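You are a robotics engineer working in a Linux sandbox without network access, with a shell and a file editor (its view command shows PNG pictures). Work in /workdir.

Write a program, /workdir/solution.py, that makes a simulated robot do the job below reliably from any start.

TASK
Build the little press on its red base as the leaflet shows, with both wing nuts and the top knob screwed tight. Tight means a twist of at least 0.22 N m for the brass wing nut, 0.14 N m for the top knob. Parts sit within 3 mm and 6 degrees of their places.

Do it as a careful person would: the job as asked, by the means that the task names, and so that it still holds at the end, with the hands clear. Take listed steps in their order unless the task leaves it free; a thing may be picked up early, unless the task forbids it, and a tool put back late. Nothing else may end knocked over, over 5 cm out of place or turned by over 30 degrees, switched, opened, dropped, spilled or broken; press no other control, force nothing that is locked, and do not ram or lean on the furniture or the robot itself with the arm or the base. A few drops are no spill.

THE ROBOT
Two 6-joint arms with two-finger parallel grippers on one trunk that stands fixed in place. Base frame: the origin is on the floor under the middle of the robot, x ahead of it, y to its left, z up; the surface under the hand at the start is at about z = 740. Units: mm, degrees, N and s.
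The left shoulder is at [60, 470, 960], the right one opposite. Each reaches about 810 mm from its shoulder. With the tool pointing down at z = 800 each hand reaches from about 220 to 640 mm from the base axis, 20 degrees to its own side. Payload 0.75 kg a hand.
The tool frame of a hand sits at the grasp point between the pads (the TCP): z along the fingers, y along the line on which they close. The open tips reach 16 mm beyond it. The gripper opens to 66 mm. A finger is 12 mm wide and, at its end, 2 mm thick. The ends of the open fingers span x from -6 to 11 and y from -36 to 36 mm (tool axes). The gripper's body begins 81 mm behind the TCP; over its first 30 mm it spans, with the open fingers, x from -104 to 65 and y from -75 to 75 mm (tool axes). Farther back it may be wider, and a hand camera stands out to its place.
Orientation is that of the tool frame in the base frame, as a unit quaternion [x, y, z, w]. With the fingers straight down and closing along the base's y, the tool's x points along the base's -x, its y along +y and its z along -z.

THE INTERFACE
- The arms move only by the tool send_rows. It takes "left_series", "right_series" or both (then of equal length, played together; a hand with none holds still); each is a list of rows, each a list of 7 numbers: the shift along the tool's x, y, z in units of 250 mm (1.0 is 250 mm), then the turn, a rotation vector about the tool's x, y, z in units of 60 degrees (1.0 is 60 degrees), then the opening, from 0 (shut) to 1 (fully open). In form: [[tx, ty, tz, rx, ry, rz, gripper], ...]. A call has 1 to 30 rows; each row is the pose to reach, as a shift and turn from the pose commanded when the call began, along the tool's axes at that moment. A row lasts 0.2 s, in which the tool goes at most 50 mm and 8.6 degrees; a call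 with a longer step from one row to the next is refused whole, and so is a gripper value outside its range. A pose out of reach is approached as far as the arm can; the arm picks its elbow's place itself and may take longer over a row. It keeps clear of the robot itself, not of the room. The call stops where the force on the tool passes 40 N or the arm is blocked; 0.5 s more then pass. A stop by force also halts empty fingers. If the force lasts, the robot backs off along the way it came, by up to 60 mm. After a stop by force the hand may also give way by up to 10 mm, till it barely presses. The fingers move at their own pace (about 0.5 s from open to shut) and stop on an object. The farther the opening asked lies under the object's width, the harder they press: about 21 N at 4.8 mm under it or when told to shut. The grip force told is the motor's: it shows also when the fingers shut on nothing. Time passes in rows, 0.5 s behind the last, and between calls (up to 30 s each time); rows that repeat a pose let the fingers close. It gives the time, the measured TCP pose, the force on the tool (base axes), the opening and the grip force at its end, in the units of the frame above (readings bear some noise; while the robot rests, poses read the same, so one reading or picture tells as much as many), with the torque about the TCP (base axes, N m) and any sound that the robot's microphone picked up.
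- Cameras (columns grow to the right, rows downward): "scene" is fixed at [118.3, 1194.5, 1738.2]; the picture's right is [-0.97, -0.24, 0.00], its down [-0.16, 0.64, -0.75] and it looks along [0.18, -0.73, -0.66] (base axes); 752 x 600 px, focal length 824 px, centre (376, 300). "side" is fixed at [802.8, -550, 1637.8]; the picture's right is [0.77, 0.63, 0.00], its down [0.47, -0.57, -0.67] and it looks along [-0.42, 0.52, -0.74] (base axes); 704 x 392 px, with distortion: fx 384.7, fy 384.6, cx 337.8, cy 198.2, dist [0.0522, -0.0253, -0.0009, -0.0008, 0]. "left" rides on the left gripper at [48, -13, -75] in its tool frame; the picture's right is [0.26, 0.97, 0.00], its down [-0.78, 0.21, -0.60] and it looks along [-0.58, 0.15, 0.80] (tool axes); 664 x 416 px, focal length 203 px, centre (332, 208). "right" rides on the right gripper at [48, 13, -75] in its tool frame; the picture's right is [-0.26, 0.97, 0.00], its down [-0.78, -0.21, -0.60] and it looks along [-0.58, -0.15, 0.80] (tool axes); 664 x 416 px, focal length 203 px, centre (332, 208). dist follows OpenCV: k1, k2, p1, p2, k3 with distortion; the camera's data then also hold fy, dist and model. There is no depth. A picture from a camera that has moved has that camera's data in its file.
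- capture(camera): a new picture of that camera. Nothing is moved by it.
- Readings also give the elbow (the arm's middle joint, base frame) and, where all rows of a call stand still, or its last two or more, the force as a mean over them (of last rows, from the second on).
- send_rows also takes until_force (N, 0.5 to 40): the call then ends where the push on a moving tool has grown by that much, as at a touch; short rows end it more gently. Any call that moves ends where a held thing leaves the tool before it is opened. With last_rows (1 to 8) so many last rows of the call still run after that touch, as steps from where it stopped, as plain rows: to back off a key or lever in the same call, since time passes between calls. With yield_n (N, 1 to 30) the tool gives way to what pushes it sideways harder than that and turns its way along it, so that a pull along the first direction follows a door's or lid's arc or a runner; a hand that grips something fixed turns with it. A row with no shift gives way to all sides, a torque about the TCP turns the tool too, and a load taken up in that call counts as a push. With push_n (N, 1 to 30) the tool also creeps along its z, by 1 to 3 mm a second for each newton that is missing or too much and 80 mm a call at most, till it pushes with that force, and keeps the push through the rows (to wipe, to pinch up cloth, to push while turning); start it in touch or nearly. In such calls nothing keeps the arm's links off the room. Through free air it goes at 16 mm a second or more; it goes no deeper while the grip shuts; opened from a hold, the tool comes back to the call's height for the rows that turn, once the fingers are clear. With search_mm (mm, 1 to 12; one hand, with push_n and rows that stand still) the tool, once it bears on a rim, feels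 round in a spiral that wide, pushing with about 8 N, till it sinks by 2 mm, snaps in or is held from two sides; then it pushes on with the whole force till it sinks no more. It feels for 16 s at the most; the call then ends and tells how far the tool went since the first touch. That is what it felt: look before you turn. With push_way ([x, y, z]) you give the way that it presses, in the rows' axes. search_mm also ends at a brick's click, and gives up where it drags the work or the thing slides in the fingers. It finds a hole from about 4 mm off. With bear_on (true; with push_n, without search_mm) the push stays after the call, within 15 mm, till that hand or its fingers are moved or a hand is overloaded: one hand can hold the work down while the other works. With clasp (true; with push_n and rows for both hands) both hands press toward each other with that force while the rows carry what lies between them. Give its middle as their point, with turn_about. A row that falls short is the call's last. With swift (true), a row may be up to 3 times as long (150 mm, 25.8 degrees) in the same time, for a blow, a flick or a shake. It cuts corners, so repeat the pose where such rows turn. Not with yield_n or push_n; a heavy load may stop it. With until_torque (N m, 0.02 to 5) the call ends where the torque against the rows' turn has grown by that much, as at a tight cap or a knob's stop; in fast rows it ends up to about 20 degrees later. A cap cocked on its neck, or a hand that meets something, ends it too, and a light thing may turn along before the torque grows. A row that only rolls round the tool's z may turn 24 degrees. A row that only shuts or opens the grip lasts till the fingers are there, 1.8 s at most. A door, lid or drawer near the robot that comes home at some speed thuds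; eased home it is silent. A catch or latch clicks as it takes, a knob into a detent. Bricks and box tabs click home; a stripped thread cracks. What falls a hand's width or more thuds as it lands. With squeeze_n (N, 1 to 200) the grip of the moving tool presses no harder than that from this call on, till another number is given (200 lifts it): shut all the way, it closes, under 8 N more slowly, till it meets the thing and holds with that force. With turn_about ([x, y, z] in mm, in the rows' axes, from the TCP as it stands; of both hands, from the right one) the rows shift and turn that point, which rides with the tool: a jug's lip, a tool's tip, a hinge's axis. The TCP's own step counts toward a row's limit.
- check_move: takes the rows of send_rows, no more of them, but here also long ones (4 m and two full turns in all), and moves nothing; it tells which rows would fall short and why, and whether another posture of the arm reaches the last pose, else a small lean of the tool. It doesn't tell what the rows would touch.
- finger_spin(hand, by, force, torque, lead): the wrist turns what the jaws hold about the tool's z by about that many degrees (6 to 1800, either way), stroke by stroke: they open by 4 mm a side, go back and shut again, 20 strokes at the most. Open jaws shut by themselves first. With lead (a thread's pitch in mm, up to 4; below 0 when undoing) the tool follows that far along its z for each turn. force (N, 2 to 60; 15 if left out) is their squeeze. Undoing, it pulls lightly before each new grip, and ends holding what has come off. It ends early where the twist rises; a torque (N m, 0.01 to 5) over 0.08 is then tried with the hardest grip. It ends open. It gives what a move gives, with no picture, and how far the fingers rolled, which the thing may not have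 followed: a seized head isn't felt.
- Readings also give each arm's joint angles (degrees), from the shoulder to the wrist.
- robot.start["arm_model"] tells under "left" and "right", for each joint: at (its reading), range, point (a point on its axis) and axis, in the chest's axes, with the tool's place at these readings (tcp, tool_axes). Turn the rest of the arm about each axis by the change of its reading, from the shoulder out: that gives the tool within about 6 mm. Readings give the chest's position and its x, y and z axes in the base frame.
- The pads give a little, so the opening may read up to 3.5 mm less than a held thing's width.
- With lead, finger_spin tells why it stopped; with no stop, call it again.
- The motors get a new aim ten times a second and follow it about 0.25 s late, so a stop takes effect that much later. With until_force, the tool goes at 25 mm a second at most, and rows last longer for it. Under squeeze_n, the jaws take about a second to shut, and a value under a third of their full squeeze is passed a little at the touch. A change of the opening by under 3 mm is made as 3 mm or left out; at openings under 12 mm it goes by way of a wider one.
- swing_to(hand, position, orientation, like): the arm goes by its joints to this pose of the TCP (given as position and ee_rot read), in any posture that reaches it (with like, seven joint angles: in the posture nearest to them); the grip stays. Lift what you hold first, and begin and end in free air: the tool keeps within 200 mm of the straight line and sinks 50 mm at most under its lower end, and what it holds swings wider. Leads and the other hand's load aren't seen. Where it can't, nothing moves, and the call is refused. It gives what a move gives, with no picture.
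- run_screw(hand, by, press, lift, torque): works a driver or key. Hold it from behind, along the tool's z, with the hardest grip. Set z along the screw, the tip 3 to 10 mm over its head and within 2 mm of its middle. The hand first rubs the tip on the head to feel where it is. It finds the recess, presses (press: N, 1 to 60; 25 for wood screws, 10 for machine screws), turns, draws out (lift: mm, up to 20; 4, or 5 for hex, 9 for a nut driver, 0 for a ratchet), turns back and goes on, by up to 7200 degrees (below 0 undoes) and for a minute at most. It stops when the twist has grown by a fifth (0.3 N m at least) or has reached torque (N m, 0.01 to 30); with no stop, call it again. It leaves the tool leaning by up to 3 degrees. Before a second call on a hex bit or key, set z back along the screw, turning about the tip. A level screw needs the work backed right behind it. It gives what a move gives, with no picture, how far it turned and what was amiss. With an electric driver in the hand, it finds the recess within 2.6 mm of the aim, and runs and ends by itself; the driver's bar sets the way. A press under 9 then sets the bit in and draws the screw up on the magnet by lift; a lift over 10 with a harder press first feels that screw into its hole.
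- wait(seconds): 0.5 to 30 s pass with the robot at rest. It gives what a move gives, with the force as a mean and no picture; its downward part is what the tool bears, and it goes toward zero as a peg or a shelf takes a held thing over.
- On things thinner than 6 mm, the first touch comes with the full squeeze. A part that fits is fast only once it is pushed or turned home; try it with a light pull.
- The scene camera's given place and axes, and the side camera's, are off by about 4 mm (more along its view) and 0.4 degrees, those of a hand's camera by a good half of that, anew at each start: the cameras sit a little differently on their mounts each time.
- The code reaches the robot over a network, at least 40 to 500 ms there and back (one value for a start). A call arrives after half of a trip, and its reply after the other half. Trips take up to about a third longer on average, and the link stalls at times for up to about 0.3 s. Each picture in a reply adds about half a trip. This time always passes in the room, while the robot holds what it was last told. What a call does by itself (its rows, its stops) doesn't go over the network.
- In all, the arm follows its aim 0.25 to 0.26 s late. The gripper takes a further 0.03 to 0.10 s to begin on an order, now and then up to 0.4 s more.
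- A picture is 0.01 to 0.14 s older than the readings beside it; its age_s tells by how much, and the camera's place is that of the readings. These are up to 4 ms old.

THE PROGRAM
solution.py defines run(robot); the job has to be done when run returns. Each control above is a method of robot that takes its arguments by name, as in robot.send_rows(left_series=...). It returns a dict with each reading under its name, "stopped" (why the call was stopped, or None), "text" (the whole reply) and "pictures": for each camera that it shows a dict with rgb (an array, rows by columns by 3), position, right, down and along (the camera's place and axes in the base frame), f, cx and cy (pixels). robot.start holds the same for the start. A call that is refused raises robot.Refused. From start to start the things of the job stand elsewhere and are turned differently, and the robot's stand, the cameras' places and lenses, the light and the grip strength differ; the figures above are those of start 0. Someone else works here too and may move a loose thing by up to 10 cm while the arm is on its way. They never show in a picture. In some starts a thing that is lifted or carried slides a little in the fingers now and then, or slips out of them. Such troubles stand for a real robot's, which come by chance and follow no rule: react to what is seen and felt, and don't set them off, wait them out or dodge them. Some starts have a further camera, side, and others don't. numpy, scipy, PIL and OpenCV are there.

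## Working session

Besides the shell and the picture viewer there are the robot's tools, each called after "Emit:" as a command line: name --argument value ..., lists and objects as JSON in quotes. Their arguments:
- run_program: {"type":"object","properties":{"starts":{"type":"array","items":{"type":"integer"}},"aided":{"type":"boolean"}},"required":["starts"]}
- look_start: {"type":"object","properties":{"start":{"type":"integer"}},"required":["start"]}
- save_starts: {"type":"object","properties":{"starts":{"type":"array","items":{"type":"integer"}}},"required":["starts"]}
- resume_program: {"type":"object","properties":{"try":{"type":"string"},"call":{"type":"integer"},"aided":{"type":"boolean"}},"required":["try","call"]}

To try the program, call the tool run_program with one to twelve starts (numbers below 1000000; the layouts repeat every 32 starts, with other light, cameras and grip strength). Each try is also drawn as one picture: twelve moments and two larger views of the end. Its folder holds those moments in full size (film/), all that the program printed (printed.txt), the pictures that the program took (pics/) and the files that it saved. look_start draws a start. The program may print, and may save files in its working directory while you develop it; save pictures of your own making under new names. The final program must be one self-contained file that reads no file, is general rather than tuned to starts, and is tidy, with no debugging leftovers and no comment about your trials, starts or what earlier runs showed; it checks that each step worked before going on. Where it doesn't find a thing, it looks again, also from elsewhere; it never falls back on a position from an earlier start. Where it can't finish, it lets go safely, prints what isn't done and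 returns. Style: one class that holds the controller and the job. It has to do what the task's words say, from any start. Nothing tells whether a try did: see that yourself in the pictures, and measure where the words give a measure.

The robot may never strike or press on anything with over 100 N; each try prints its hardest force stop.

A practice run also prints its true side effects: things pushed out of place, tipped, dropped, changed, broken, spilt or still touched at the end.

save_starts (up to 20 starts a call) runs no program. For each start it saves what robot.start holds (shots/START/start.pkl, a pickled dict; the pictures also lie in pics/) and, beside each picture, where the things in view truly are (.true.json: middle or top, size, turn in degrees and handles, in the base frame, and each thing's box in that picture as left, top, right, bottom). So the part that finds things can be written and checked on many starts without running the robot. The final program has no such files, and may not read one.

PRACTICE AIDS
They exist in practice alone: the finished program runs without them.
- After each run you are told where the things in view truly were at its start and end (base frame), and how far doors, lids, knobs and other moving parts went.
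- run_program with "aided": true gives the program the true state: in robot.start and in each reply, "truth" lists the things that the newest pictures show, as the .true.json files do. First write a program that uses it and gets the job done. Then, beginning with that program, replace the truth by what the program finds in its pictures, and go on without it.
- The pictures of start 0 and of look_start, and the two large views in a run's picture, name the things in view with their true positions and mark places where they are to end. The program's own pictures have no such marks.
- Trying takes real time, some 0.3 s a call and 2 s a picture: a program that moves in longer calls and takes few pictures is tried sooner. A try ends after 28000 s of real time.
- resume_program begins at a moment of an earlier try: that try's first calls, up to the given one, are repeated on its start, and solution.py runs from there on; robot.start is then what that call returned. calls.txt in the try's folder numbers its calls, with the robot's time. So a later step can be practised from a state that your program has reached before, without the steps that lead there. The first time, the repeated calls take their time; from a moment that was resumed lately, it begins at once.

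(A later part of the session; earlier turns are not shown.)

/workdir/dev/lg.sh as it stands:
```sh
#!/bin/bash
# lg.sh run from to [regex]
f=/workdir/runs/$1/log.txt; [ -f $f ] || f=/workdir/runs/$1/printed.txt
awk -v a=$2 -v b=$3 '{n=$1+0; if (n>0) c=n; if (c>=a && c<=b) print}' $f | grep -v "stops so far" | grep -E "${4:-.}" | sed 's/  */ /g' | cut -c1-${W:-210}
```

```bash
cd /workdir/dev; cat src/60_control.py; cat devrun.py; cp press.py press_024.py
```

```text
# ------------------------------------------------------------------ the controller and the job

PARKED = np.array([28.0, -28, 113, 0, 95, 0])
SURVEY = np.array([[-30.0, 15, 80, 0, 100, 0], [-45, 15, 80, 0, 40, -150], [-15, 0, 110, 0, 40, -150],
                   [15, 0, 95, 0, 55, -150]])
ELSEWHERE = np.array([[0, 0, 0, 0, 0, 0], [8, 0, 0, 0, 8, 55], [-6, -12, 16, 0, 5, 110]])
ON_AXIS = np.array([0, 0, 10.0])
TIGHT = {'nut': 0.36, 'knob': 0.28}
MOST_SETBACKS = 24
MOST_MOVES = 70


class PressBuilder:
    """Drives the two arms through the job. A step that does not work raises RuntimeError."""

    def __init__(self, robot):
        self.robot = robot
        self.arms = [self.make_arm(side, robot.start) for side in ('left', 'right')]
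        self.cameras = [camera for camera in ('scene', 'side') if camera in robot.start['pictures']]
        self.base = self.leaflet = None
        self.parts, self.mistakes = [], []
        self.shunned = {name: np.zeros((2, len(kind.grasps))) for name, kind in KINDS.items()}

    # -------------------------------------------------------------- arms and their calibration

    @staticmethod
    def read_pose(reply, side):
        pose = shift(*reply[side + '_position'])
        pose[:3, :3] = Rotation.from_quat(reply[side + '_ee_rot']).as_matrix()
        return pose

    def make_arm(self, side, start):
        shoulder = shift(*np.add(start['chest position'], start['arm_model'][side]['point'][1]))
        tool, picture, gap = self.read_pose(start, side), start['pictures'][side], start[side + '_finger_gap']
        given_mount = inverse(tool) @ given_pose(picture)
        mount = fit_mount(picture, given_mount, gap)
        joints, sign = backward(inverse(shoulder) @ tool), np.sign(shoulder[1, 3])
        return SimpleNamespace(
            side=side, mirror=np.array([sign, 1, 1, sign, 1, sign]), shoulder=shoulder, given_mount=given_mount,
            seen_mount=mount, stand=shoulder, offsets=np.zeros(6), mount=mount, errors=np.zeros(15), sightings=[],
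            joints=joints, aim=joints + joint_play(joints)[0], gap=gap, opening=1.0, reply=start,
            held=None, grip=None, plan=None, parked=False, free_force=3.5)

    def calibrate(self, arm):
        """Fits the joints' zeros, the arm's stand and the camera's turn to all sightings of the base."""
        joints, seen, weights = (np.array(column) for column in zip(*arm.sightings))
        usual = np.array([1.5, 1.5, 1.5, 3, 2, 2, 7, 7, 5, .5, .5, .1, .2, .2, .2])

        def misfit(errors):
            arm.offsets, arm.stand = errors[:6], arm.shoulder @ from_twist(errors[6:12])
            arm.mount = shift(*FINGERTIP) @ from_twist(np.r_[0, 0, 0, errors[12:]]) @ shift(*-FINGERTIP) @ arm.seen_mount
            gaps = to_twist(inverse(self.base) @ tool_pose(arm, joints) @ arm.mount @ seen)
            gaps = np.einsum('nij,nj->ni', weights, gaps)
            return np.r_[(gaps / (1 + np.square(gaps).sum(1, keepdims=True) / 200) ** 0.25).ravel(), errors / usual]

        arm.errors = least_squares(misfit, arm.errors, x_scale=usual, max_nfev=20).x
        misfit(arm.errors)

    def sight_base(self, arm, view):
        """Measures the base in a hand's picture and refines that arm's calibration with it."""
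        fit = fit_base_freely(view, self.base, 50 if len(arm.sightings) < 3 else 12)
        if fit.quality > 0.4 and fit.weight > 200:
            seen = inverse(view.pose) @ fit.pose
            lever = carry_over(inverse(seen))
            doubt = inverse(fit.knowledge + 1e-3 * np.eye(6)) + lever @ spread(.4, .4, .4, .1, .1, .1) @ lever.T
            arm.sightings.append((arm.joints, seen, inverse(np.linalg.cholesky(doubt))))
            self.calibrate(arm)
        return fit

    def look_round(self, arms, point, distances, leeway):
        """Yields arms with their pictures of a point, from postures as unlike each other as can be."""
        tools = np.array([shift(*point) @ turn(Z, yaw) @ turn(Y, lean) @ DOWN @ shift(-15, 0, -away)
                          for yaw in range(0, 360, 30) for lean in (-40, -25, -10, 10, 25, 40) for away in distances])
        layers = height_map(self.bodies())
        costs = np.array([station_costs(arm, tools, FULL_GAP, 0, layers, leeway) for arm in arms])
        postures = np.array([joints_for(arm, tools) for arm in arms]) * (1, 1, 1, 1, 1, .5)
        apart = np.where(costs < 4, 90 - 12 * costs, -np.inf)
        while np.isfinite(apart.max()):
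            number, best = np.unravel_index(apart.argmax(), apart.shape)
            arm, unlike = arms[number], np.linalg.norm(postures[number] - postures[number, best], axis=1)
            apart[number] = np.fmin(apart[number], np.where(unlike > 15, unlike - 12 * costs[number], -np.inf))
            with suppress(RuntimeError):
                self.set_opening(arm, FULL_GAP)
                self.travel(arm, tools[best])
                yield arm, self.look(arm)

    def calibrate_on_base(self, arm):
        for _, view in islice(self.look_round([arm], apply(self.base, (0, 0, 40)), (205, 245), 22), 10):
            self.sight_base(arm, view)
            if len(arm.sightings) >= 5:
                return
        if len(arm.sightings) < 3:
            raise RuntimeError('the base cannot be made out')

    # -------------------------------------------------------------- moving

    def send(self, arm, aims, hold=0, slow=1, **options):
        """Plays the motors' aims as rows. Returns why the arm stopped short, or None."""
        stride = 28 if arm.held else 45
        steps = [step for start, aim in pairwise([arm.aim, *aims]) for step in paced(start, aim, stride, slow)]
        steps += steps[-1:] * hold
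        for first in range(0, len(steps), 30):
            some = np.array(steps[first:first + 30])
            twists = to_twist(inverse(forward(arm.aim)) @ forward(some)) / np.repeat([250, 60], 3)
            rows = [[*map(float, twist), float(arm.opening)] for twist in twists]
            arm.reply = self.robot.send_rows(**{arm.side + '_series': rows}, **options)
            arm.gap = arm.reply[arm.side + '_finger_gap']
            arm.joints = backward(inverse(arm.shoulder) @ self.read_pose(arm.reply, arm.side))
            arm.aim = arm.joints.copy() if arm.reply['stopped'] else some[-1]
            if arm.held and arm.gap < arm.plan.width / 2:
                self.forget(arm.held)
                arm.held = None
                raise RuntimeError('it slipped out of the fingers')
            if arm.reply['stopped']:
                return arm.reply['stopped']
        return None

    def drive(self, arm, path, free=True, ease=False, hold=0, slow=1):
        """Takes the joints along a path, leading each by the play that its friction leaves.

        A free arm's miss at the end tells where its motors truly aim. With ease they end
        in the middle of their play, so that the tool pushes on nothing. The friction of a
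        stretched arm reads as a force, so after a stop such an arm tries once more, slowly.
        """
        middle, half = joint_play(arm.joints)
        side = np.clip((arm.aim - arm.joints - middle) / half, -1, 1)
        aims, legs = [], list(pairwise([arm.joints, *path]))
        for last, joints in legs:
            side = np.clip(side + 4 * (joints - last), -1, 1)
            middle, half = joint_play(joints)
            aims.append(joints + middle + side * half * (not ease))
        if self.send(arm, aims, hold, slow):
            if slow > 1 or arm.joints[2] > 65:
                raise RuntimeError('the arm was stopped on its way')
            detours = [np.linalg.norm([a - arm.joints, b - arm.joints, a - b], axis=1) @ (1, 1, -1) for a, b in legs]
            self.drive(arm, path[np.argmin(detours):], free, ease, hold, 3)
        elif free and not ease:
            arm.aim = arm.aim + 0.4 * (arm.joints - path[-1])

    def relax(self, arm):
        self.drive(arm, [arm.joints], ease=True)

    @staticmethod
    def set_opening(arm, gap):
        """Has the fingers go to this gap with the next move."""
        arm.opening = float(np.clip(gap / FULL_GAP, 0, 1))

    def set_gap(self, arm, gap, **options):
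        self.set_opening(arm, gap)
        self.send(arm, [arm.aim], **options)

import os
os.environ['OMP_NUM_THREADS']='1'; os.environ['OPENBLAS_NUM_THREADS']='1'
from dbg import *
import copy, traceback, sys, resource
cv2.setNumThreads(1)
class Proxy:
    def __init__(s,robot): s.r=robot; s.n=0; s.start=robot.start; s.Refused=robot.Refused; s.truth=robot.start.get('truth'); s.last=robot.start; s.t=0; s.calls=[]; s.log=print
    def __getattr__(s,name):
        f=getattr(s.r,name)
        def call(**kw):
            r=f(**kw); s.n+=1
            if r.get('truth'): s.truth=r['truth']
            if 'time_s' in r: s.t=r['time_s']
            if name!='capture': s.last=r
            s.calls.append((s.n,name,kw,{k:v for k,v in r.items() if k not in('pictures','text') and (k!='truth' or not s.calls or v!=s.seen)})); s.seen=r.get('truth')
            if r.get('stopped'): s.log('STOPPED',r['stopped'][:110])
            odd=[l for l in r.get('text','').split('\n') if l and not l.startswith(('time_s','left','right','chest','stopped','truth','stops so far'))]
            if odd and name!='capture': s.log('TEXT',str(odd)[:200])
            return r
        return call
def short(T): return '[%.1f %.1f %.1f y%.0f t%.0f]'%(*T[:3,3],yaw_of(T),tilt_of(T))
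def traced(name,show=lambda s,*a,**k:''):
    def method(s,*a,**k):
        s.say('>',name,show(s,*a,**k)); s.depth+=1
        try: r=getattr(PressBuilder,name)(s,*a,**k)
        except RuntimeError as e: s.say('!!',name,e); raise
        finally: s.depth-=1
        if isinstance(r,(bool,float,np.floating)): s.say('<',name,r if isinstance(r,bool) else round(float(r),2))
        return r
    return method
class Dev(PressBuilder):
    skip=(); limit=1e9
    def __init__(s,robot,resume=None,**options):
        p=Proxy(robot); s.robot=p; s.depth=0; s.trace=None; p.log=s.say; os.makedirs('views',exist_ok=True); os.makedirs('ck',exist_ok=True)
        if resume:
            st=pickle.load(open(f'/workdir/runs/{resume}.pkl','rb')); p.n=st.pop('n'); s.__dict__.update(st); s.depth=0
            for part in s.parts: part.kind=KINDS[part.kind]
            for a in s.arms: a.plan=None
        else: super().__init__(p)
        s.resumed=bool(resume); s.__dict__.update(options)
    def say(s,*a):
        with open('log.txt','a') as f: print('%d %.0fs'%(s.robot.n,s.robot.t),' '*s.depth,*a,file=f)
    def checkpoint(s):
        if any(a.held for a in s.arms): return
        kinds=[p.kind for p in s.parts]; plans=[a.plan for a in s.arms]; replies=[a.reply for a in s.arms]
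        for p in s.parts: p.kind=p.kind.name
        for a in s.arms: a.plan=None; a.reply={k:v for k,v in a.reply.items() if k not in('pictures','truth')}
        st={k:v for k,v in s.__dict__.items() if k not in('robot','trace')}; st['n']=s.robot.n
        pickle.dump(st,open(f'ck/{s.robot.n}.pkl','wb'))
        for p,k in zip(s.parts,kinds): p.kind=k
        for a,p,r in zip(s.arms,plans,replies): a.plan=p; a.reply=r
    def keep(s,view):
        arm=view.arm
        if not hasattr(view,'png'): view.png=cv2.imencode('.png',view.rgb)[1],cv2.imencode('.png',view.hidden)[1]
        d=dict(rgb=view.png[0],hidden=view.png[1],focal=view.focal,centre=view.centre,size=view.size,pose=view.pose,white=view.white,fits=view.fits,
               bodies=[('base',s.base)]*(s.base is not None)+[(p.kind.name,p.pose) for p in s.parts],truth=view.truth,leaflet=s.leaflet,side=None)
        if arm: d.update(side=arm.side,gap=arm.gap,mount=arm.mount,joints=arm.joints,tool=tool_pose(arm),held=arm.held and arm.held.kind.name,grip=arm.grip)
        pickle.dump(d,open('views/%04d.pkl'%view.n,'wb'))
    def look(s,arm):
        v=super().look(arm); v.n=s.robot.n; v.arm=arm; v.fits=[]; v.truth=s.robot.truth; s.keep(v); return v
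    def fixed_view(s,camera):
        v=super().fixed_view(camera); v.n=s.robot.n; v.arm=None; v.fits=[]; v.truth=s.robot.truth; s.keep(v); return v
    def set_right(s,views):
        out=super().set_right(views)
        for v in out: s.keep(v)
        if len(out)<len(views): s.say('fixed views dropped',len(views)-len(out))
        return out
    def survey(s,k):
        views=super().survey(k); s.say('SURVEY',k,[v.n for v in views]); return views
    def tell(s,name,pose):
        c=[t for t in s.robot.truth or [] if NAMES.get(t['name'])==name]
        if not c: return ''
        t=min(c,key=lambda t:np.linalg.norm(true_pose(t)[:3,3]-pose[:3,3]))
        return 'true %s y%d t%d z%s'%(np.array(t['centre']).astype(int),t['yaw'],t['tilt'],np.array(t['foot_top_z']).astype(int))
    def take_stock(s):
        t0=time.process_time(); before=list(s.parts); traced('take_stock')(s)
        s.say('stock cpu %.0f'%(time.process_time()-t0),len(s.parts),'parts; leaflet',short(s.leaflet))
        for p in s.parts:
            if all(p is not o for o in before): s.say('   new',p.kind.name,short(p.pose),s.tell(p.kind.name,p.pose))
    def measure(s,view,part,*a):
        before=part.pose; f=super().measure(view,part,*a)
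        view.fits.append((part.kind.name,before,f.pose,f.quality)); s.keep(view)
        s.say('fit',part.kind.name,'q%.2f w%d'%(f.quality,f.weight),short(f.pose),'moved',to_twist(inverse(before)@f.pose).round(1),s.tell(part.kind.name,f.pose))
        return f
    def measure_lying(s,arm,part,reach):
        super().measure_lying(arm,part,reach); s.say('lies',short(part.pose))
    def measure_held(s,arm,*a):
        super().measure_held(arm,*a); s.say('in hand',to_twist(shift(*-PAD)@arm.grip@arm.plan.grasp@shift(*PAD)).round(1))
    def sight_base(s,arm,view):
        before=view.pose; n=len(arm.sightings); f=super().sight_base(arm,view)
        view.fits.append(('base',s.base,f.pose,f.quality)); s.keep(view)
        s.say('base',arm.side,'q%.2f w%d'%(f.quality,f.weight),'pred',to_twist(inverse(s.base)@f.pose).round(1),len(arm.sightings)>n)
        return f
    def base_error(s,view,others):
        e=super().base_error(view,others); view.fits.append(('base',s.base,e@s.base,0)); s.keep(view); s.say('base error',to_twist(inverse(s.base)@e@s.base).round(1)); return e
    def sight_seat(s,view,part,place,rise=0):
        r=super().sight_seat(view,part,place,rise); f=fit_seated(view,part.kind,view.fits[-1][2]@inverse(s.base)@place,rise,s.bodies(part))
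        view.fits.append((part.kind.name,place,f.pose,f.quality)); s.keep(view)
        s.say('seat',part.kind.name,r,'q%.2f w%d'%(f.quality,f.weight),to_twist(inverse(place)@f.pose).round(1),s.tell(part.kind.name,place)); return r
    def settle(s,arm,goal,within,below,point=FINGERTIP):
        s.trace=(goal,point,[])
        try: super().settle(arm,goal,within,below,point)
        finally: t=s.trace; s.trace=None; s.say('settle',' '.join(t[2]),s.miss(arm,goal,point)[1].round(1),'elbow %d'%arm.joints[2])
    def raise_to(s,arm,goal,point):
        s.trace=(goal,point,[])
        try: return super().raise_to(arm,goal,point)
        finally: t=s.trace; s.trace=None; s.say('raise',' '.join(t[2]))
    def lower(s,arm,goal,point,*a,**k):
        s.trace=(goal,point,[])
        try: return super().lower(arm,goal,point,*a,**k)
        finally: t=s.trace; s.trace=None; s.say('lower',' '.join(t[2]),s.miss(arm,goal,point)[1].round(1))
    def slide(s,arm,*a,**k):
        super().slide(arm,*a,**k)
        if s.trace: s.trace[2].append('S(%.1f %.1f %.1f)'%(*-s.miss(arm,*s.trace[:2])[0],))
    def nudge(s,arm,*a,**k):
        super().nudge(arm,*a,**k)
        if s.trace: s.trace[2].append('(%.1f %.1f %.1f|%.0f)'%(*-s.miss(arm,*s.trace[:2])[0],arm.reply[arm.side+'_contact_force'][2]))
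    def wiggle(s,arm,*a,**k):
        z=tool_pose(arm)[2,3]; super().wiggle(arm,*a,**k); s.say('wiggle sank %.1f'%(z-tool_pose(arm)[2,3]))
    def set_gap(s,arm,gap,**kw):
        super().set_gap(arm,gap,**kw); s.say('gap',round(gap,1),'->',arm.gap,'force',arm.reply[arm.side+'_grasp_force'])
    def turn_wrist(s,arm,roll,*a,**k):
        r=super().turn_wrist(arm,roll,*a,**k)
        s.say('roll %.1f -> %.1f twist %.2f gap %.1f'%(roll,arm.joints[5],s.twist(arm),arm.gap),'F',np.round(arm.reply[arm.side+'_contact_force']).astype(int),'off',(-s.miss(arm,s.goal,ON_AXIS)[0]).round(1),s.tell(s.screwing.kind.name,s.screwing.pose)[5:]); return r
    def take_over(s,*a):
        s.goal=super().take_over(*a); return s.goal
    def driver_pose(s,part,*a):
        s.screwing=part; r=super().driver_pose(part,*a); s.say('driver',r[1].side,'lean',r[0]); return r
    def undone(s): return [k for k in super().undone() if k.name not in s.skip]
    def get_bearings(s):
        if s.resumed: return
        super().get_bearings(); s.say('BASE',s.base[:2,3].round(1))
        for a in s.arms: s.say(a.side,'errors',a.errors.round(1))
    def advance(s,kind):
        if s.robot.t>s.limit: raise TimeoutError
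        s.checkpoint(); s.t0=time.process_time(); s.say('ADVANCE',kind.name); super().advance(kind)
    pick_up=traced('pick_up',lambda s,p:'%s %s cost %.1f seat %s lean %d %d w%.0f %s -> %s cpu %.0f'%(p.part.kind.name,p.arm.side,p.cost,p.seat,180-tilt_of(p.part.pose@p.grasp),180-tilt_of(p.target@p.grasp),p.width,short(p.part.pose),short(p.target),time.process_time()-s.t0))
    for _n in 'relay fit_in catch_thread screw_down tighten withdraw put_aside'.split(): locals()[_n]=traced(_n)
    def finish(s):
        s.say('END undone',[k.name for k in s.undone()])
        pickle.dump(s.robot.calls,open('calls.pkl','wb')); s.say('cpu %.0f s, %d MB'%(time.process_time(),resource.getrusage(0).ru_maxrss/1024))
def guarded(d,f=lambda d:d.run()):
    try: f(d)
    except Exception: traceback.print_exc(file=sys.stdout)
    d.finish()
def start_number(): return int(os.getcwd().split('start')[-1])
```

```bash
cd /workdir/runs; grep -n "grip missed\|stopped on\|does not\|nowhere\|no grasp\|not where" 024_start{2,7,18,3,15}/log.txt | cut -c1-160
```

```text
024_start2/log.txt:236:349 656s   !! pick_up it is not where it was
024_start2/log.txt:245:373 727s   !! pick_up it is not where it was
024_start2/log.txt:633:870 1564s   !! screw_down the grip missed
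024_start2/log.txt:648:901 1637s   !! screw_down the grip missed
024_start7/log.txt:531:707 1191s   !! screw_down the grip missed
024_start7/log.txt:563:757 1312s   !! screw_down the grip missed
024_start18/log.txt:515:665 1048s   !! screw_down the grip missed
024_start3/log.txt:349:506 896s   !! pick_up the grip missed
024_start15/log.txt:242:346 632s   !! fit_in the arm was stopped on its way
024_start15/log.txt:301:460 819s   !! pick_up the grip missed
024_start15/log.txt:429:620 1138s   !! pick_up the grip missed
```

```bash
cd /workdir/dev; W=170 ./lg.sh 024_start2 835 905; echo; W=170 ./lg.sh 024_start7 690 760 | head -50
```

```text
838 1495s lower (-0.7 0.3 4.1|4) (0.2 0.4 3.8|4) (0.1 0.0 2.3|4) (0.5 -0.4 -0.8|6) (0.8 -0.3 -1.1|11) [-0. 0.4 0.1]
838 1495s > catch_thread 
843 1501s < catch_thread True
845 1504s gap 46 -> 45.9 force 0.0
847 1505s base error [-0.6 -0.2 -0.3 0. 0. -0. ]
847 1505s seat knob True q0.45 w98 [ 0.7 0.4 -0.8 -0. -0.1 -0.4] true [461 -1 939] y-70 t0 z[928 950]
847 1505s ADVANCE knob
847 1505s > screw_down 
847 1505s driver right lean 14.0
849 1512s base error [-0.1 -0.1 -0.1 0. -0. -0. ]
849 1512s seat knob False q0.29 w80 [-0.5 -0.3 1. 0.1 -0.1 -0.4] true [461 -1 939] y-70 t0 z[928 950]
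849 1512s base error [-0.1 -0.1 -0.1 0. -0. -0. ]
851 1515s settle (-0.7 -0.7 0.7|2) [ 0. -0.2 -0.1] elbow 33
853 1517s roll -90.0 -> -90.1 twist 0.01 gap 40.0 F [ 2 2 -1] off [-0.7 -0.7 1.4] [461 -1 939] y-70 t0 z[928 950]
854 1519s gap 0 -> 27.3 force 6.5
855 1522s roll 90.0 -> 89.5 twist 0.08 gap 27.3 F [ -9 -12 -2] off [-0.4 0.5 1.8] [461 -1 939] y116 t0 z[927 950]
856 1525s roll -90.0 -> -89.4 twist -0.01 gap 40.3 F [-3 -4 -4] off [-0.2 -0.5 0.2] [461 -1 939] y116 t0 z[928 950]
857 1527s gap 0 -> 26.0 force 8.6
858 1530s roll 90.0 -> 89.8 twist 0.10 gap 25.7 F [-12 -13 -8] off [-3.8 5. -2. ] [461 -1 938] y-35 t0 z[927 949]
859 1533s roll -90.0 -> -89.3 twist -0.03 gap 40.3 F [16 19 3] off [ 2.3 -3.5 -1.4] [461 -1 938] y-35 t0 z[927 949]
860 1535s gap 0 -> 27.9 force 5.6
861 1538s roll 90.0 -> 90.1 twist 0.02 gap 27.6 F [17 22 5] off [-1.4 1.3 3. ] [461 -1 938] y146 t0 z[927 949]
862 1542s roll -90.0 -> -89.3 twist 0.00 gap 39.4 F [-4 -5 -3] off [ 3.5 -4.5 1.5] [461 -1 938] y146 t0 z[927 949]
863 1544s gap 0 -> 26.0 force 8.5
864 1548s STOPPED stopped in row 11 (right hand): the held thing left the tool; the commanded pose is now the measured one
865 1549s roll 90.0 -> 90.2 twist 0.02 gap 0.0 F [ 2 3 -6] off [-14. 13.3 6.5] [461 -1 937] y56 t0 z[926 948]
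866 1553s roll -90.0 -> -90.0 twist 0.04 gap 40.0 F [-3 -5 -6] off [-7.8 8.2 8.8] [461 -1 938] y141 t0 z[927 949]
867 1555s gap 0 -> 27.0 force 8.4
868 1558s roll 90.0 -> 89.4 twist 0.10 gap 27.0 F [-2 -5 0] off [ 2.5 -4.2 12.2] [461 -1 937] y-67 t0 z[926 948]
869 1561s roll -90.0 -> -89.6 twist 0.03 gap 40.0 F [-10 -13 -5] off [-10.6 11.6 11. ] [461 -1 937] y135 t0 z[926 948]
870 1564s gap 0 -> 0.9 force 0.3
870 1564s !! screw_down the grip missed
870 1564s > withdraw 
871 1565s gap 10.9 -> 10.8 force 0.1
873 1573s > take_stock 
893 1613s SURVEY 0 [875, 877, 879, 881, 884, 886, 888, 890, 892, 893]
893 1613s stock cpu 4 12 parts; leaflet [704.0 24.3 742.5 y-4 t0]
893 1613s ADVANCE knob
893 1613s > screw_down 
893 1613s driver right lean 14.0
895 1624s base error [ 0.2 -0. -0.1 0. -0. 0. ]
895 1624s seat knob True q0.40 w85 [-0.5 -0.4 -0.2 0. -0.1 -0.3] true [461 -1 937] y116 t0 z[926 948]
895 1624s base error [ 0.2 -0. -0.1 0. -0. 0. ]
898 1629s settle (-2.4 0.7 2.3|5) (-0.4 -0.0 0.1|5) [0.1 0.5 0.2] elbow 34
900 1631s roll -90.0 -> -89.7 twist 0.02 gap 40.0 F [16 19 2] off [-0.9 -0.6 -7.3] [461 -1 937] y116 t0 z[926 948]
901 1637s gap 0 -> 32.9 force 7.6
901 1637s !! screw_down the grip missed
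901 1637s > withdraw 
902 1638s gap 42.9 -> 43.1 force 0.0
904 1646s > take_stock 

692 1150s settle (-1.3 1.7 -1.9|-3) S(0.5 -0.1 5.8) (-0.7 0.9 3.4|4) (-0.5 -0.4 3.1|-1) (0.0 -1.2 2.6|5) (0.6 0.8 -1.9|-0) [-0.4 0.1 -0. ] elbow 32
694 1153s roll -90.0 -> -90.0 twist 0.01 gap 40.0 F [-4 6 -5] off [0.2 1.3 0. ] [461 1 939] y59 t0 z[928 950]
695 1155s gap 0 -> 26.4 force 7.2
696 1158s roll 90.0 -> 89.4 twist 0.11 gap 25.1 F [ 2 -2 -4] off [ 4.9 2.5 -4. ] [461 1 939] y-105 t0 z[928 950]
697 1162s roll -90.0 -> -89.5 twist -0.01 gap 40.0 F [ 12 -14 4] off [-0.8 -0.8 7.8] [461 1 939] y-105 t0 z[928 950]
698 1163s gap 0 -> 27.8 force 5.4
699 1166s roll 90.0 -> 89.9 twist 0.06 gap 27.9 F [ 14 -16 8] off [-0.7 0.4 8.6] [461 1 938] y87 t0 z[927 949]
700 1170s roll -90.0 -> -89.8 twist -0.03 gap 39.9 F [-6 5 -4] off [-0.3 -1.4 4. ] [461 1 938] y87 t0 z[927 949]
701 1172s gap 0 -> 27.7 force 6.7
702 1175s roll 90.0 -> 89.9 twist 0.02 gap 27.7 F [-8 9 -1] off [1.7 1.2 2.7] [461 1 938] y-91 t0 z[927 949]
703 1178s roll -90.0 -> -89.6 twist -0.02 gap 39.6 F [ 8 -11 2] off [-1.8 -1.9 0.8] [461 1 938] y-91 t0 z[927 949]
704 1180s gap 0 -> 27.2 force 5.9
705 1184s roll 90.0 -> 90.0 twist 0.04 gap 26.3 F [ 2 -1 0] off [ 4. 2.4 -1.6] [461 1 937] y95 t0 z[926 948]
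706 1187s roll -90.0 -> -89.7 twist -0.02 gap 40.3 F [-4 4 0] off [-3.5 -3.5 11.3] [461 1 937] y95 t0 z[926 948]
707 1191s STOPPED stopped in row 1 (left hand): the held thing left the tool; the commanded pose is now the measured one
707 1191s gap 0 -> 0.0 force 3.5
707 1191s !! screw_down the grip missed
707 1191s > withdraw 
708 1192s gap 10.0 -> 10.0 force 0.0
710 1200s > take_stock 
730 1240s SURVEY 0 [712, 714, 716, 718, 721, 723, 725, 727, 729, 730]
730 1240s stock cpu 5 12 parts; leaflet [756.3 -51.9 743.3 y-5 t0]
730 1240s ADVANCE knob
730 1240s > screw_down 
730 1240s driver left lean 14.0
732 1250s base error [ 0. 0.1 0.2 -0. -0. -0. ]
732 1250s seat knob True q0.65 w78 [ 0.9 0.2 3.3 -0.1 0.2 2.6] true [461 1 937] y119 t0 z[926 948]
732 1250s base error [ 0. 0.1 0.2 -0. -0. -0. ]
737 1259s settle S(1.2 -1.0 11.2) (0.3 0.3 6.1|4) (0.4 0.0 3.7|3) (0.2 0.4 -0.7|3) [ 0. -0. 0.1] elbow 33
739 1261s roll -90.0 -> -89.9 twist -0.02 gap 40.0 F [ 15 -19 3] off [-0.2 0.5 -1.7] [461 1 937] y119 t0 z[926 948]
740 1263s gap 0 -> 26.5 force 6.3
741 1266s STOPPED stopped in row 11 (left hand): the held thing left the tool; the commanded pose is now the measured one
742 1268s STOPPED stopped in row 1 (left hand): the held thing left the tool; the commanded pose is now the measured one
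743 1269s roll 90.0 -> 88.8 twist -0.03 gap 0.0 F [ 15 -14 0] off [15.6 11.2 7.7] [461 1 937] y-47 t0 z[926 948]
744 1273s roll -90.0 -> -89.6 twist -0.02 gap 40.0 F [ 10 -11 2] off [ 2.7 -0.9 8.4] [461 1 937] y-38 t0 z[926 948]
745 1276s gap 0 -> 27.4 force 7.0
746 1279s roll 90.0 -> 89.3 twist 0.08 gap 27.0 F [ 1 -3 4] off [-6. -3.6 11.2] [461 1 936] y167 t0 z[925 947]
747 1282s roll -90.0 -> -89.3 twist -0.03 gap 40.0 F [ 11 -13 4] off [6. 2.2 6.9] [461 1 936] y-151 t0 z[925 947]
748 1284s gap 0 -> 27.9 force 5.7
749 1287s roll 90.0 -> 89.6 twist 0.17 gap 27.3 F [ 3 -8 10] off [-6.7 -4.4 9.5] [461 1 936] y48 t0 z[925 947]
750 1291s roll -90.0 -> -88.9 twist 0.01 gap 40.3 F [ 6 -7 2] off [11.4 5.5 4.7] [461 1 936] y118 t0 z[925 947]
751 1293s gap 0 -> 27.8 force 5.6
752 1296s roll 90.0 -> 90.0 twist 0.17 gap 28.3 F [ 6 -14 9] off [-4.3 -3.6 3.4] [461 1 936] y-57 t0 z[925 947]
753 1300s roll -90.0 -> -89.2 twist -0.00 gap 39.9 F [ 11 -12 2] off [13.5 7.2 -0.6] [461 1 935] y107 t0 z[924 946]
754 1302s gap 0 -> 25.4 force 7.2
755 1305s roll 90.0 -> 90.2 twist 0.13 gap 27.6 F [-10 7 -3] off [-2.8 -3.4 -0.2] [461 1 935] y-94 t0 z[924 946]
756 1308s roll -90.0 -> -89.0 twist -0.01 gap 39.5 F [-8 8 -3] off [14.9 9.3 2.6] [461 1 934] y84 t0 z[923 945]
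757 1312s gap 0 -> 0.1 force 0.1
757 1312s !! screw_down the grip missed
757 1312s > withdraw 
```

```bash
cd /workdir/dev; cat cl.py; python cl.py 024_start7 692 707 | cut -c1-260; grep -n "knob" src/20_shapes.py; sed -n '/def joint_play/,/^def [a-z_]*(/p;/^def paced/,/^$/p' src/10_head.py
```

```text
from dbg import *
import sys
run,a,b=sys.argv[1],int(sys.argv[2]),int(sys.argv[3])
for n,name,kw,r in pickle.load(open(f'/workdir/runs/{run}/calls.pkl','rb')):
    if a<=n<=b and name!='capture':
        side='left' if 'left_series' in kw else 'right'; R=np.array(kw[side+'_series'])[:,:6]*np.repeat([250,60],3)
        print(n,'%.0fs'%r['time_s'],side,len(R),'rows',R[:2].round(0).astype(int).tolist(),'-> pos',np.round(r[side+'_position']).astype(int),'F',np.round(r[side+'_contact_force']).astype(int),'q',np.round(r[side+'_joint angles']).astype(int),(r['stopped'] or '')[90:300])
692 1150s left 1 rows [[0, 1, 1, 0, 0, 0]] -> pos [458   1 947] F [ 14 -16   0] q [50 50  0 33 -2 83 90] 
693 1152s left 1 rows [[-1, 1, 6, -1, 0, 0]] -> pos [458   1 945] F [ 4 -5 -2] q [50 50  0 33 -2 83 90] 
694 1153s left 3 rows [[0, 0, 0, 0, 0, 0], [0, -1, -2, 0, 0, 0]] -> pos [458   1 947] F [-4  6 -5] q [50 50  0 33 -2 83 90] 
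695 1155s left 1 rows [[0, 0, 0, 0, 0, 0]] -> pos [459   0 948] F [-14  17  -8] q [50 51  0 32 -2 83 90] 
696 1158s left 11 rows [[0, 0, 0, 0, 0, 7], [0, 0, 0, 0, 0, 20]] -> pos [463   2 943] F [ 2 -2 -4] q [ 50  52   0  32  -2  83 -90] 
697 1162s left 14 rows [[0, 0, 0, 0, 0, 0], [-1, 0, -2, 0, 0, 0]] -> pos [457  -1 955] F [ 12 -14   4] q [50 52  0 29 -1 85 90] 
698 1163s left 1 rows [[0, 0, 0, 0, 0, 0]] -> pos [456   0 955] F [ 2 -2 -1] q [50 51  0 29 -1 86 90] 
699 1166s left 11 rows [[0, 0, 0, 0, 0, 7], [0, 0, 0, 0, 0, 20]] -> pos [457   0 956] F [ 14 -16   8] q [ 50  51   0  30  -1  85 -90] 
700 1170s left 14 rows [[0, 0, 0, 0, 0, 0], [0, 0, 2, 0, 0, 0]] -> pos [458  -1 951] F [-6  5 -4] q [50 51  0 31 -1 84 90] 
701 1172s left 1 rows [[0, 0, 0, 0, 0, 0]] -> pos [457  -1 952] F [ 13 -15   6] q [50 51  0 31 -1 84 90] 
702 1175s left 11 rows [[0, 0, 0, 0, 0, 7], [0, 0, 0, 0, 0, 20]] -> pos [460   1 950] F [-8  9 -1] q [ 50  51   0  31  -1  84 -90] 
703 1178s left 13 rows [[0, 0, 0, 0, 0, 0], [-1, -1, 3, 0, 0, 0]] -> pos [456  -2 948] F [  8 -11   2] q [50 51  0 32 -1 83 90] 
704 1180s left 1 rows [[0, 0, 0, 0, 0, 0]] -> pos [456  -2 947] F [ 16 -20   6] q [50 50  0 33 -1 82 90] 
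705 1184s left 11 rows [[0, 0, 0, 0, 0, 7], [0, 0, 0, 0, 0, 20]] -> pos [462   2 945] F [ 2 -1  0] q [ 50  50   0  33  -1  82 -90] 
706 1187s left 13 rows [[0, 0, 0, 0, 0, 0], [-3, 0, -2, 0, -1, 0]] -> pos [454  -3 958] F [-4  4  0] q [50 50  0 31  0 84 90] 
707 1191s left 1 rows [[0, 0, 0, 0, 0, 0]] -> pos [445  -9 956] F [ 0 -1  0] q [51 51  0 31  0 85 90] measured one
141:    'knob': make_shape([(rod(13.4, 10.8, 22.2, 24), BLACK), (rod(7, 0, 10.8, 16), BRASS)], 1.0),
def joint_play(joints):
    """By how much each motor's aim leads its joint: the middle and half the width of that band."""
    upper, fore, tool = link_poses(joints)
    elbow, wrist = fore[:3, 3], (fore @ FOREARM)[:3, 3]
    weights = [(0.7 * elbow, 7.8), ((elbow + wrist) / 2, 9.8), (0.6 * wrist + 0.4 * tool[:3, 3], 9.8)]
    pitch_axis = (fore @ turn(Z, joints[3]))[:3, Y]
    hinges = [(0, np.zeros(3), upper[:3, Y]), (1, elbow, upper[:3, Y]),
              (2, wrist, fore[:3, Z]), (2, wrist, pitch_axis)]
    load = np.zeros(6)
    load[1:5] = [sum(np.cross(at - pivot, (0, 0, -weight)) @ axis for at, weight in weights[first:]) / 1000
                 for first, pivot, axis in hinges]
    middle = -np.array([0, 0.12, 0.11, 0.9, 0.3, 0]) * load
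    half = np.array([0.13, 0.15, 0.1, 0.13, 0.25, 0.12]) + np.array([0, 0.07, 0.1, 0.3, 0.1, 0]) * np.abs(load)
    return middle, half


def paced(start, aim, stride, slow):
def paced(start, aim, stride, slow):
    """The motors' aims for the rows from start to aim: slower at both ends, and where the arm is stretched."""
    fine = np.linspace(start, aim, 61)
    poses = forward(fine)
    steps = np.linalg.norm(to_twist(inverse(poses[:-1]) @ poses[1:]).reshape(-1, 2, 3), axis=2)
    needs = (steps / (stride, 22 if np.allclose(aim[:5], start[:5]) else 8)).max(1)
    bends = np.abs(np.diff(fine[:, 2])) / np.interp(fine[1:, 2], (30, 60, 90), (1.5, 4, 12))
    clock = np.r_[0, np.cumsum(slow * np.maximum(needs, bends) + 1e-6)]
    ticks = np.linspace(0, clock[-1], int(clock[-1]) + 2)[1:]
    if len(ticks) > 2:
        ticks = np.sort(np.r_[ticks, ticks[0] / 3, ticks[-1] - ticks[0] / 3])
    return [start + (aim - start) * share for share in np.interp(ticks, clock, np.linspace(0, 1, 61))]
```

```bash
cd /workdir/dev; grep -n "ADVANCE\|!!\|pick_up\|put_aside" ../runs/024_start12/log.txt | cut -c1-200 | head -50
```

```text
29:49 134s  ADVANCE plate
30:49 134s  > pick_up plate left cost 0.0 seat 0 lean 0 0 w15 [460.9 399.3 740.1 y0 t0] -> [454.0 105.1 754.0 y-60 t0] cpu 0
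38:59 174s  < pick_up True
51:74 192s  ADVANCE stave
52:74 192s  > pick_up stave left cost 3.1 seat 4 lean 29 30 w8 [523.3 253.4 740.0 y-129 t0] -> [469.5 57.3 754.0 y-72 t0] cpu 0
60:86 207s  < pick_up True
73:107 229s  ADVANCE stave
74:107 229s  > pick_up stave left cost 0.8 seat 0 lean 9 10 w8 [324.3 168.6 739.9 y50 t0] -> [504.2 105.1 754.0 y0 t0] cpu 0
82:118 240s  < pick_up True
97:139 266s  ADVANCE stave
98:139 266s  > pick_up stave left cost 1.1 seat 2 lean 10 10 w8 [356.9 379.2 740.1 y85 t0] -> [413.3 134.6 754.0 y144 t0] cpu 0
106:151 280s  < pick_up True
119:168 298s  ADVANCE stave
120:168 298s  > pick_up stave left cost 0.7 seat 3 lean 9 10 w8 [314.5 551.7 740.0 y-107 t0] -> [413.3 75.6 754.0 y-144 t0] cpu 0
128:178 309s  < pick_up True
214:305 464s   !! fit_in it does not go in
216:306 465s   > put_aside 
225:337 518s  ADVANCE stave
226:337 518s  > pick_up stave left cost 10.7 seat None lean 19 19 w8 [526.2 51.2 739.8 y99 t0] -> [552.8 235.9 740.0 y144 t0] cpu 0
234:348 546s  < pick_up True
242:358 560s  ADVANCE stave
243:358 560s  > pick_up stave left cost 2.1 seat 3 lean 0 0 w8 [552.3 236.3 740.4 y144 t0] -> [413.3 75.6 754.0 y-144 t0] cpu 0
251:368 574s  < pick_up True
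266:388 598s  ADVANCE stave
271:410 641s  ADVANCE stave
276:430 684s  ADVANCE stave
281:450 726s  ADVANCE stave
286:470 770s  ADVANCE stave
```

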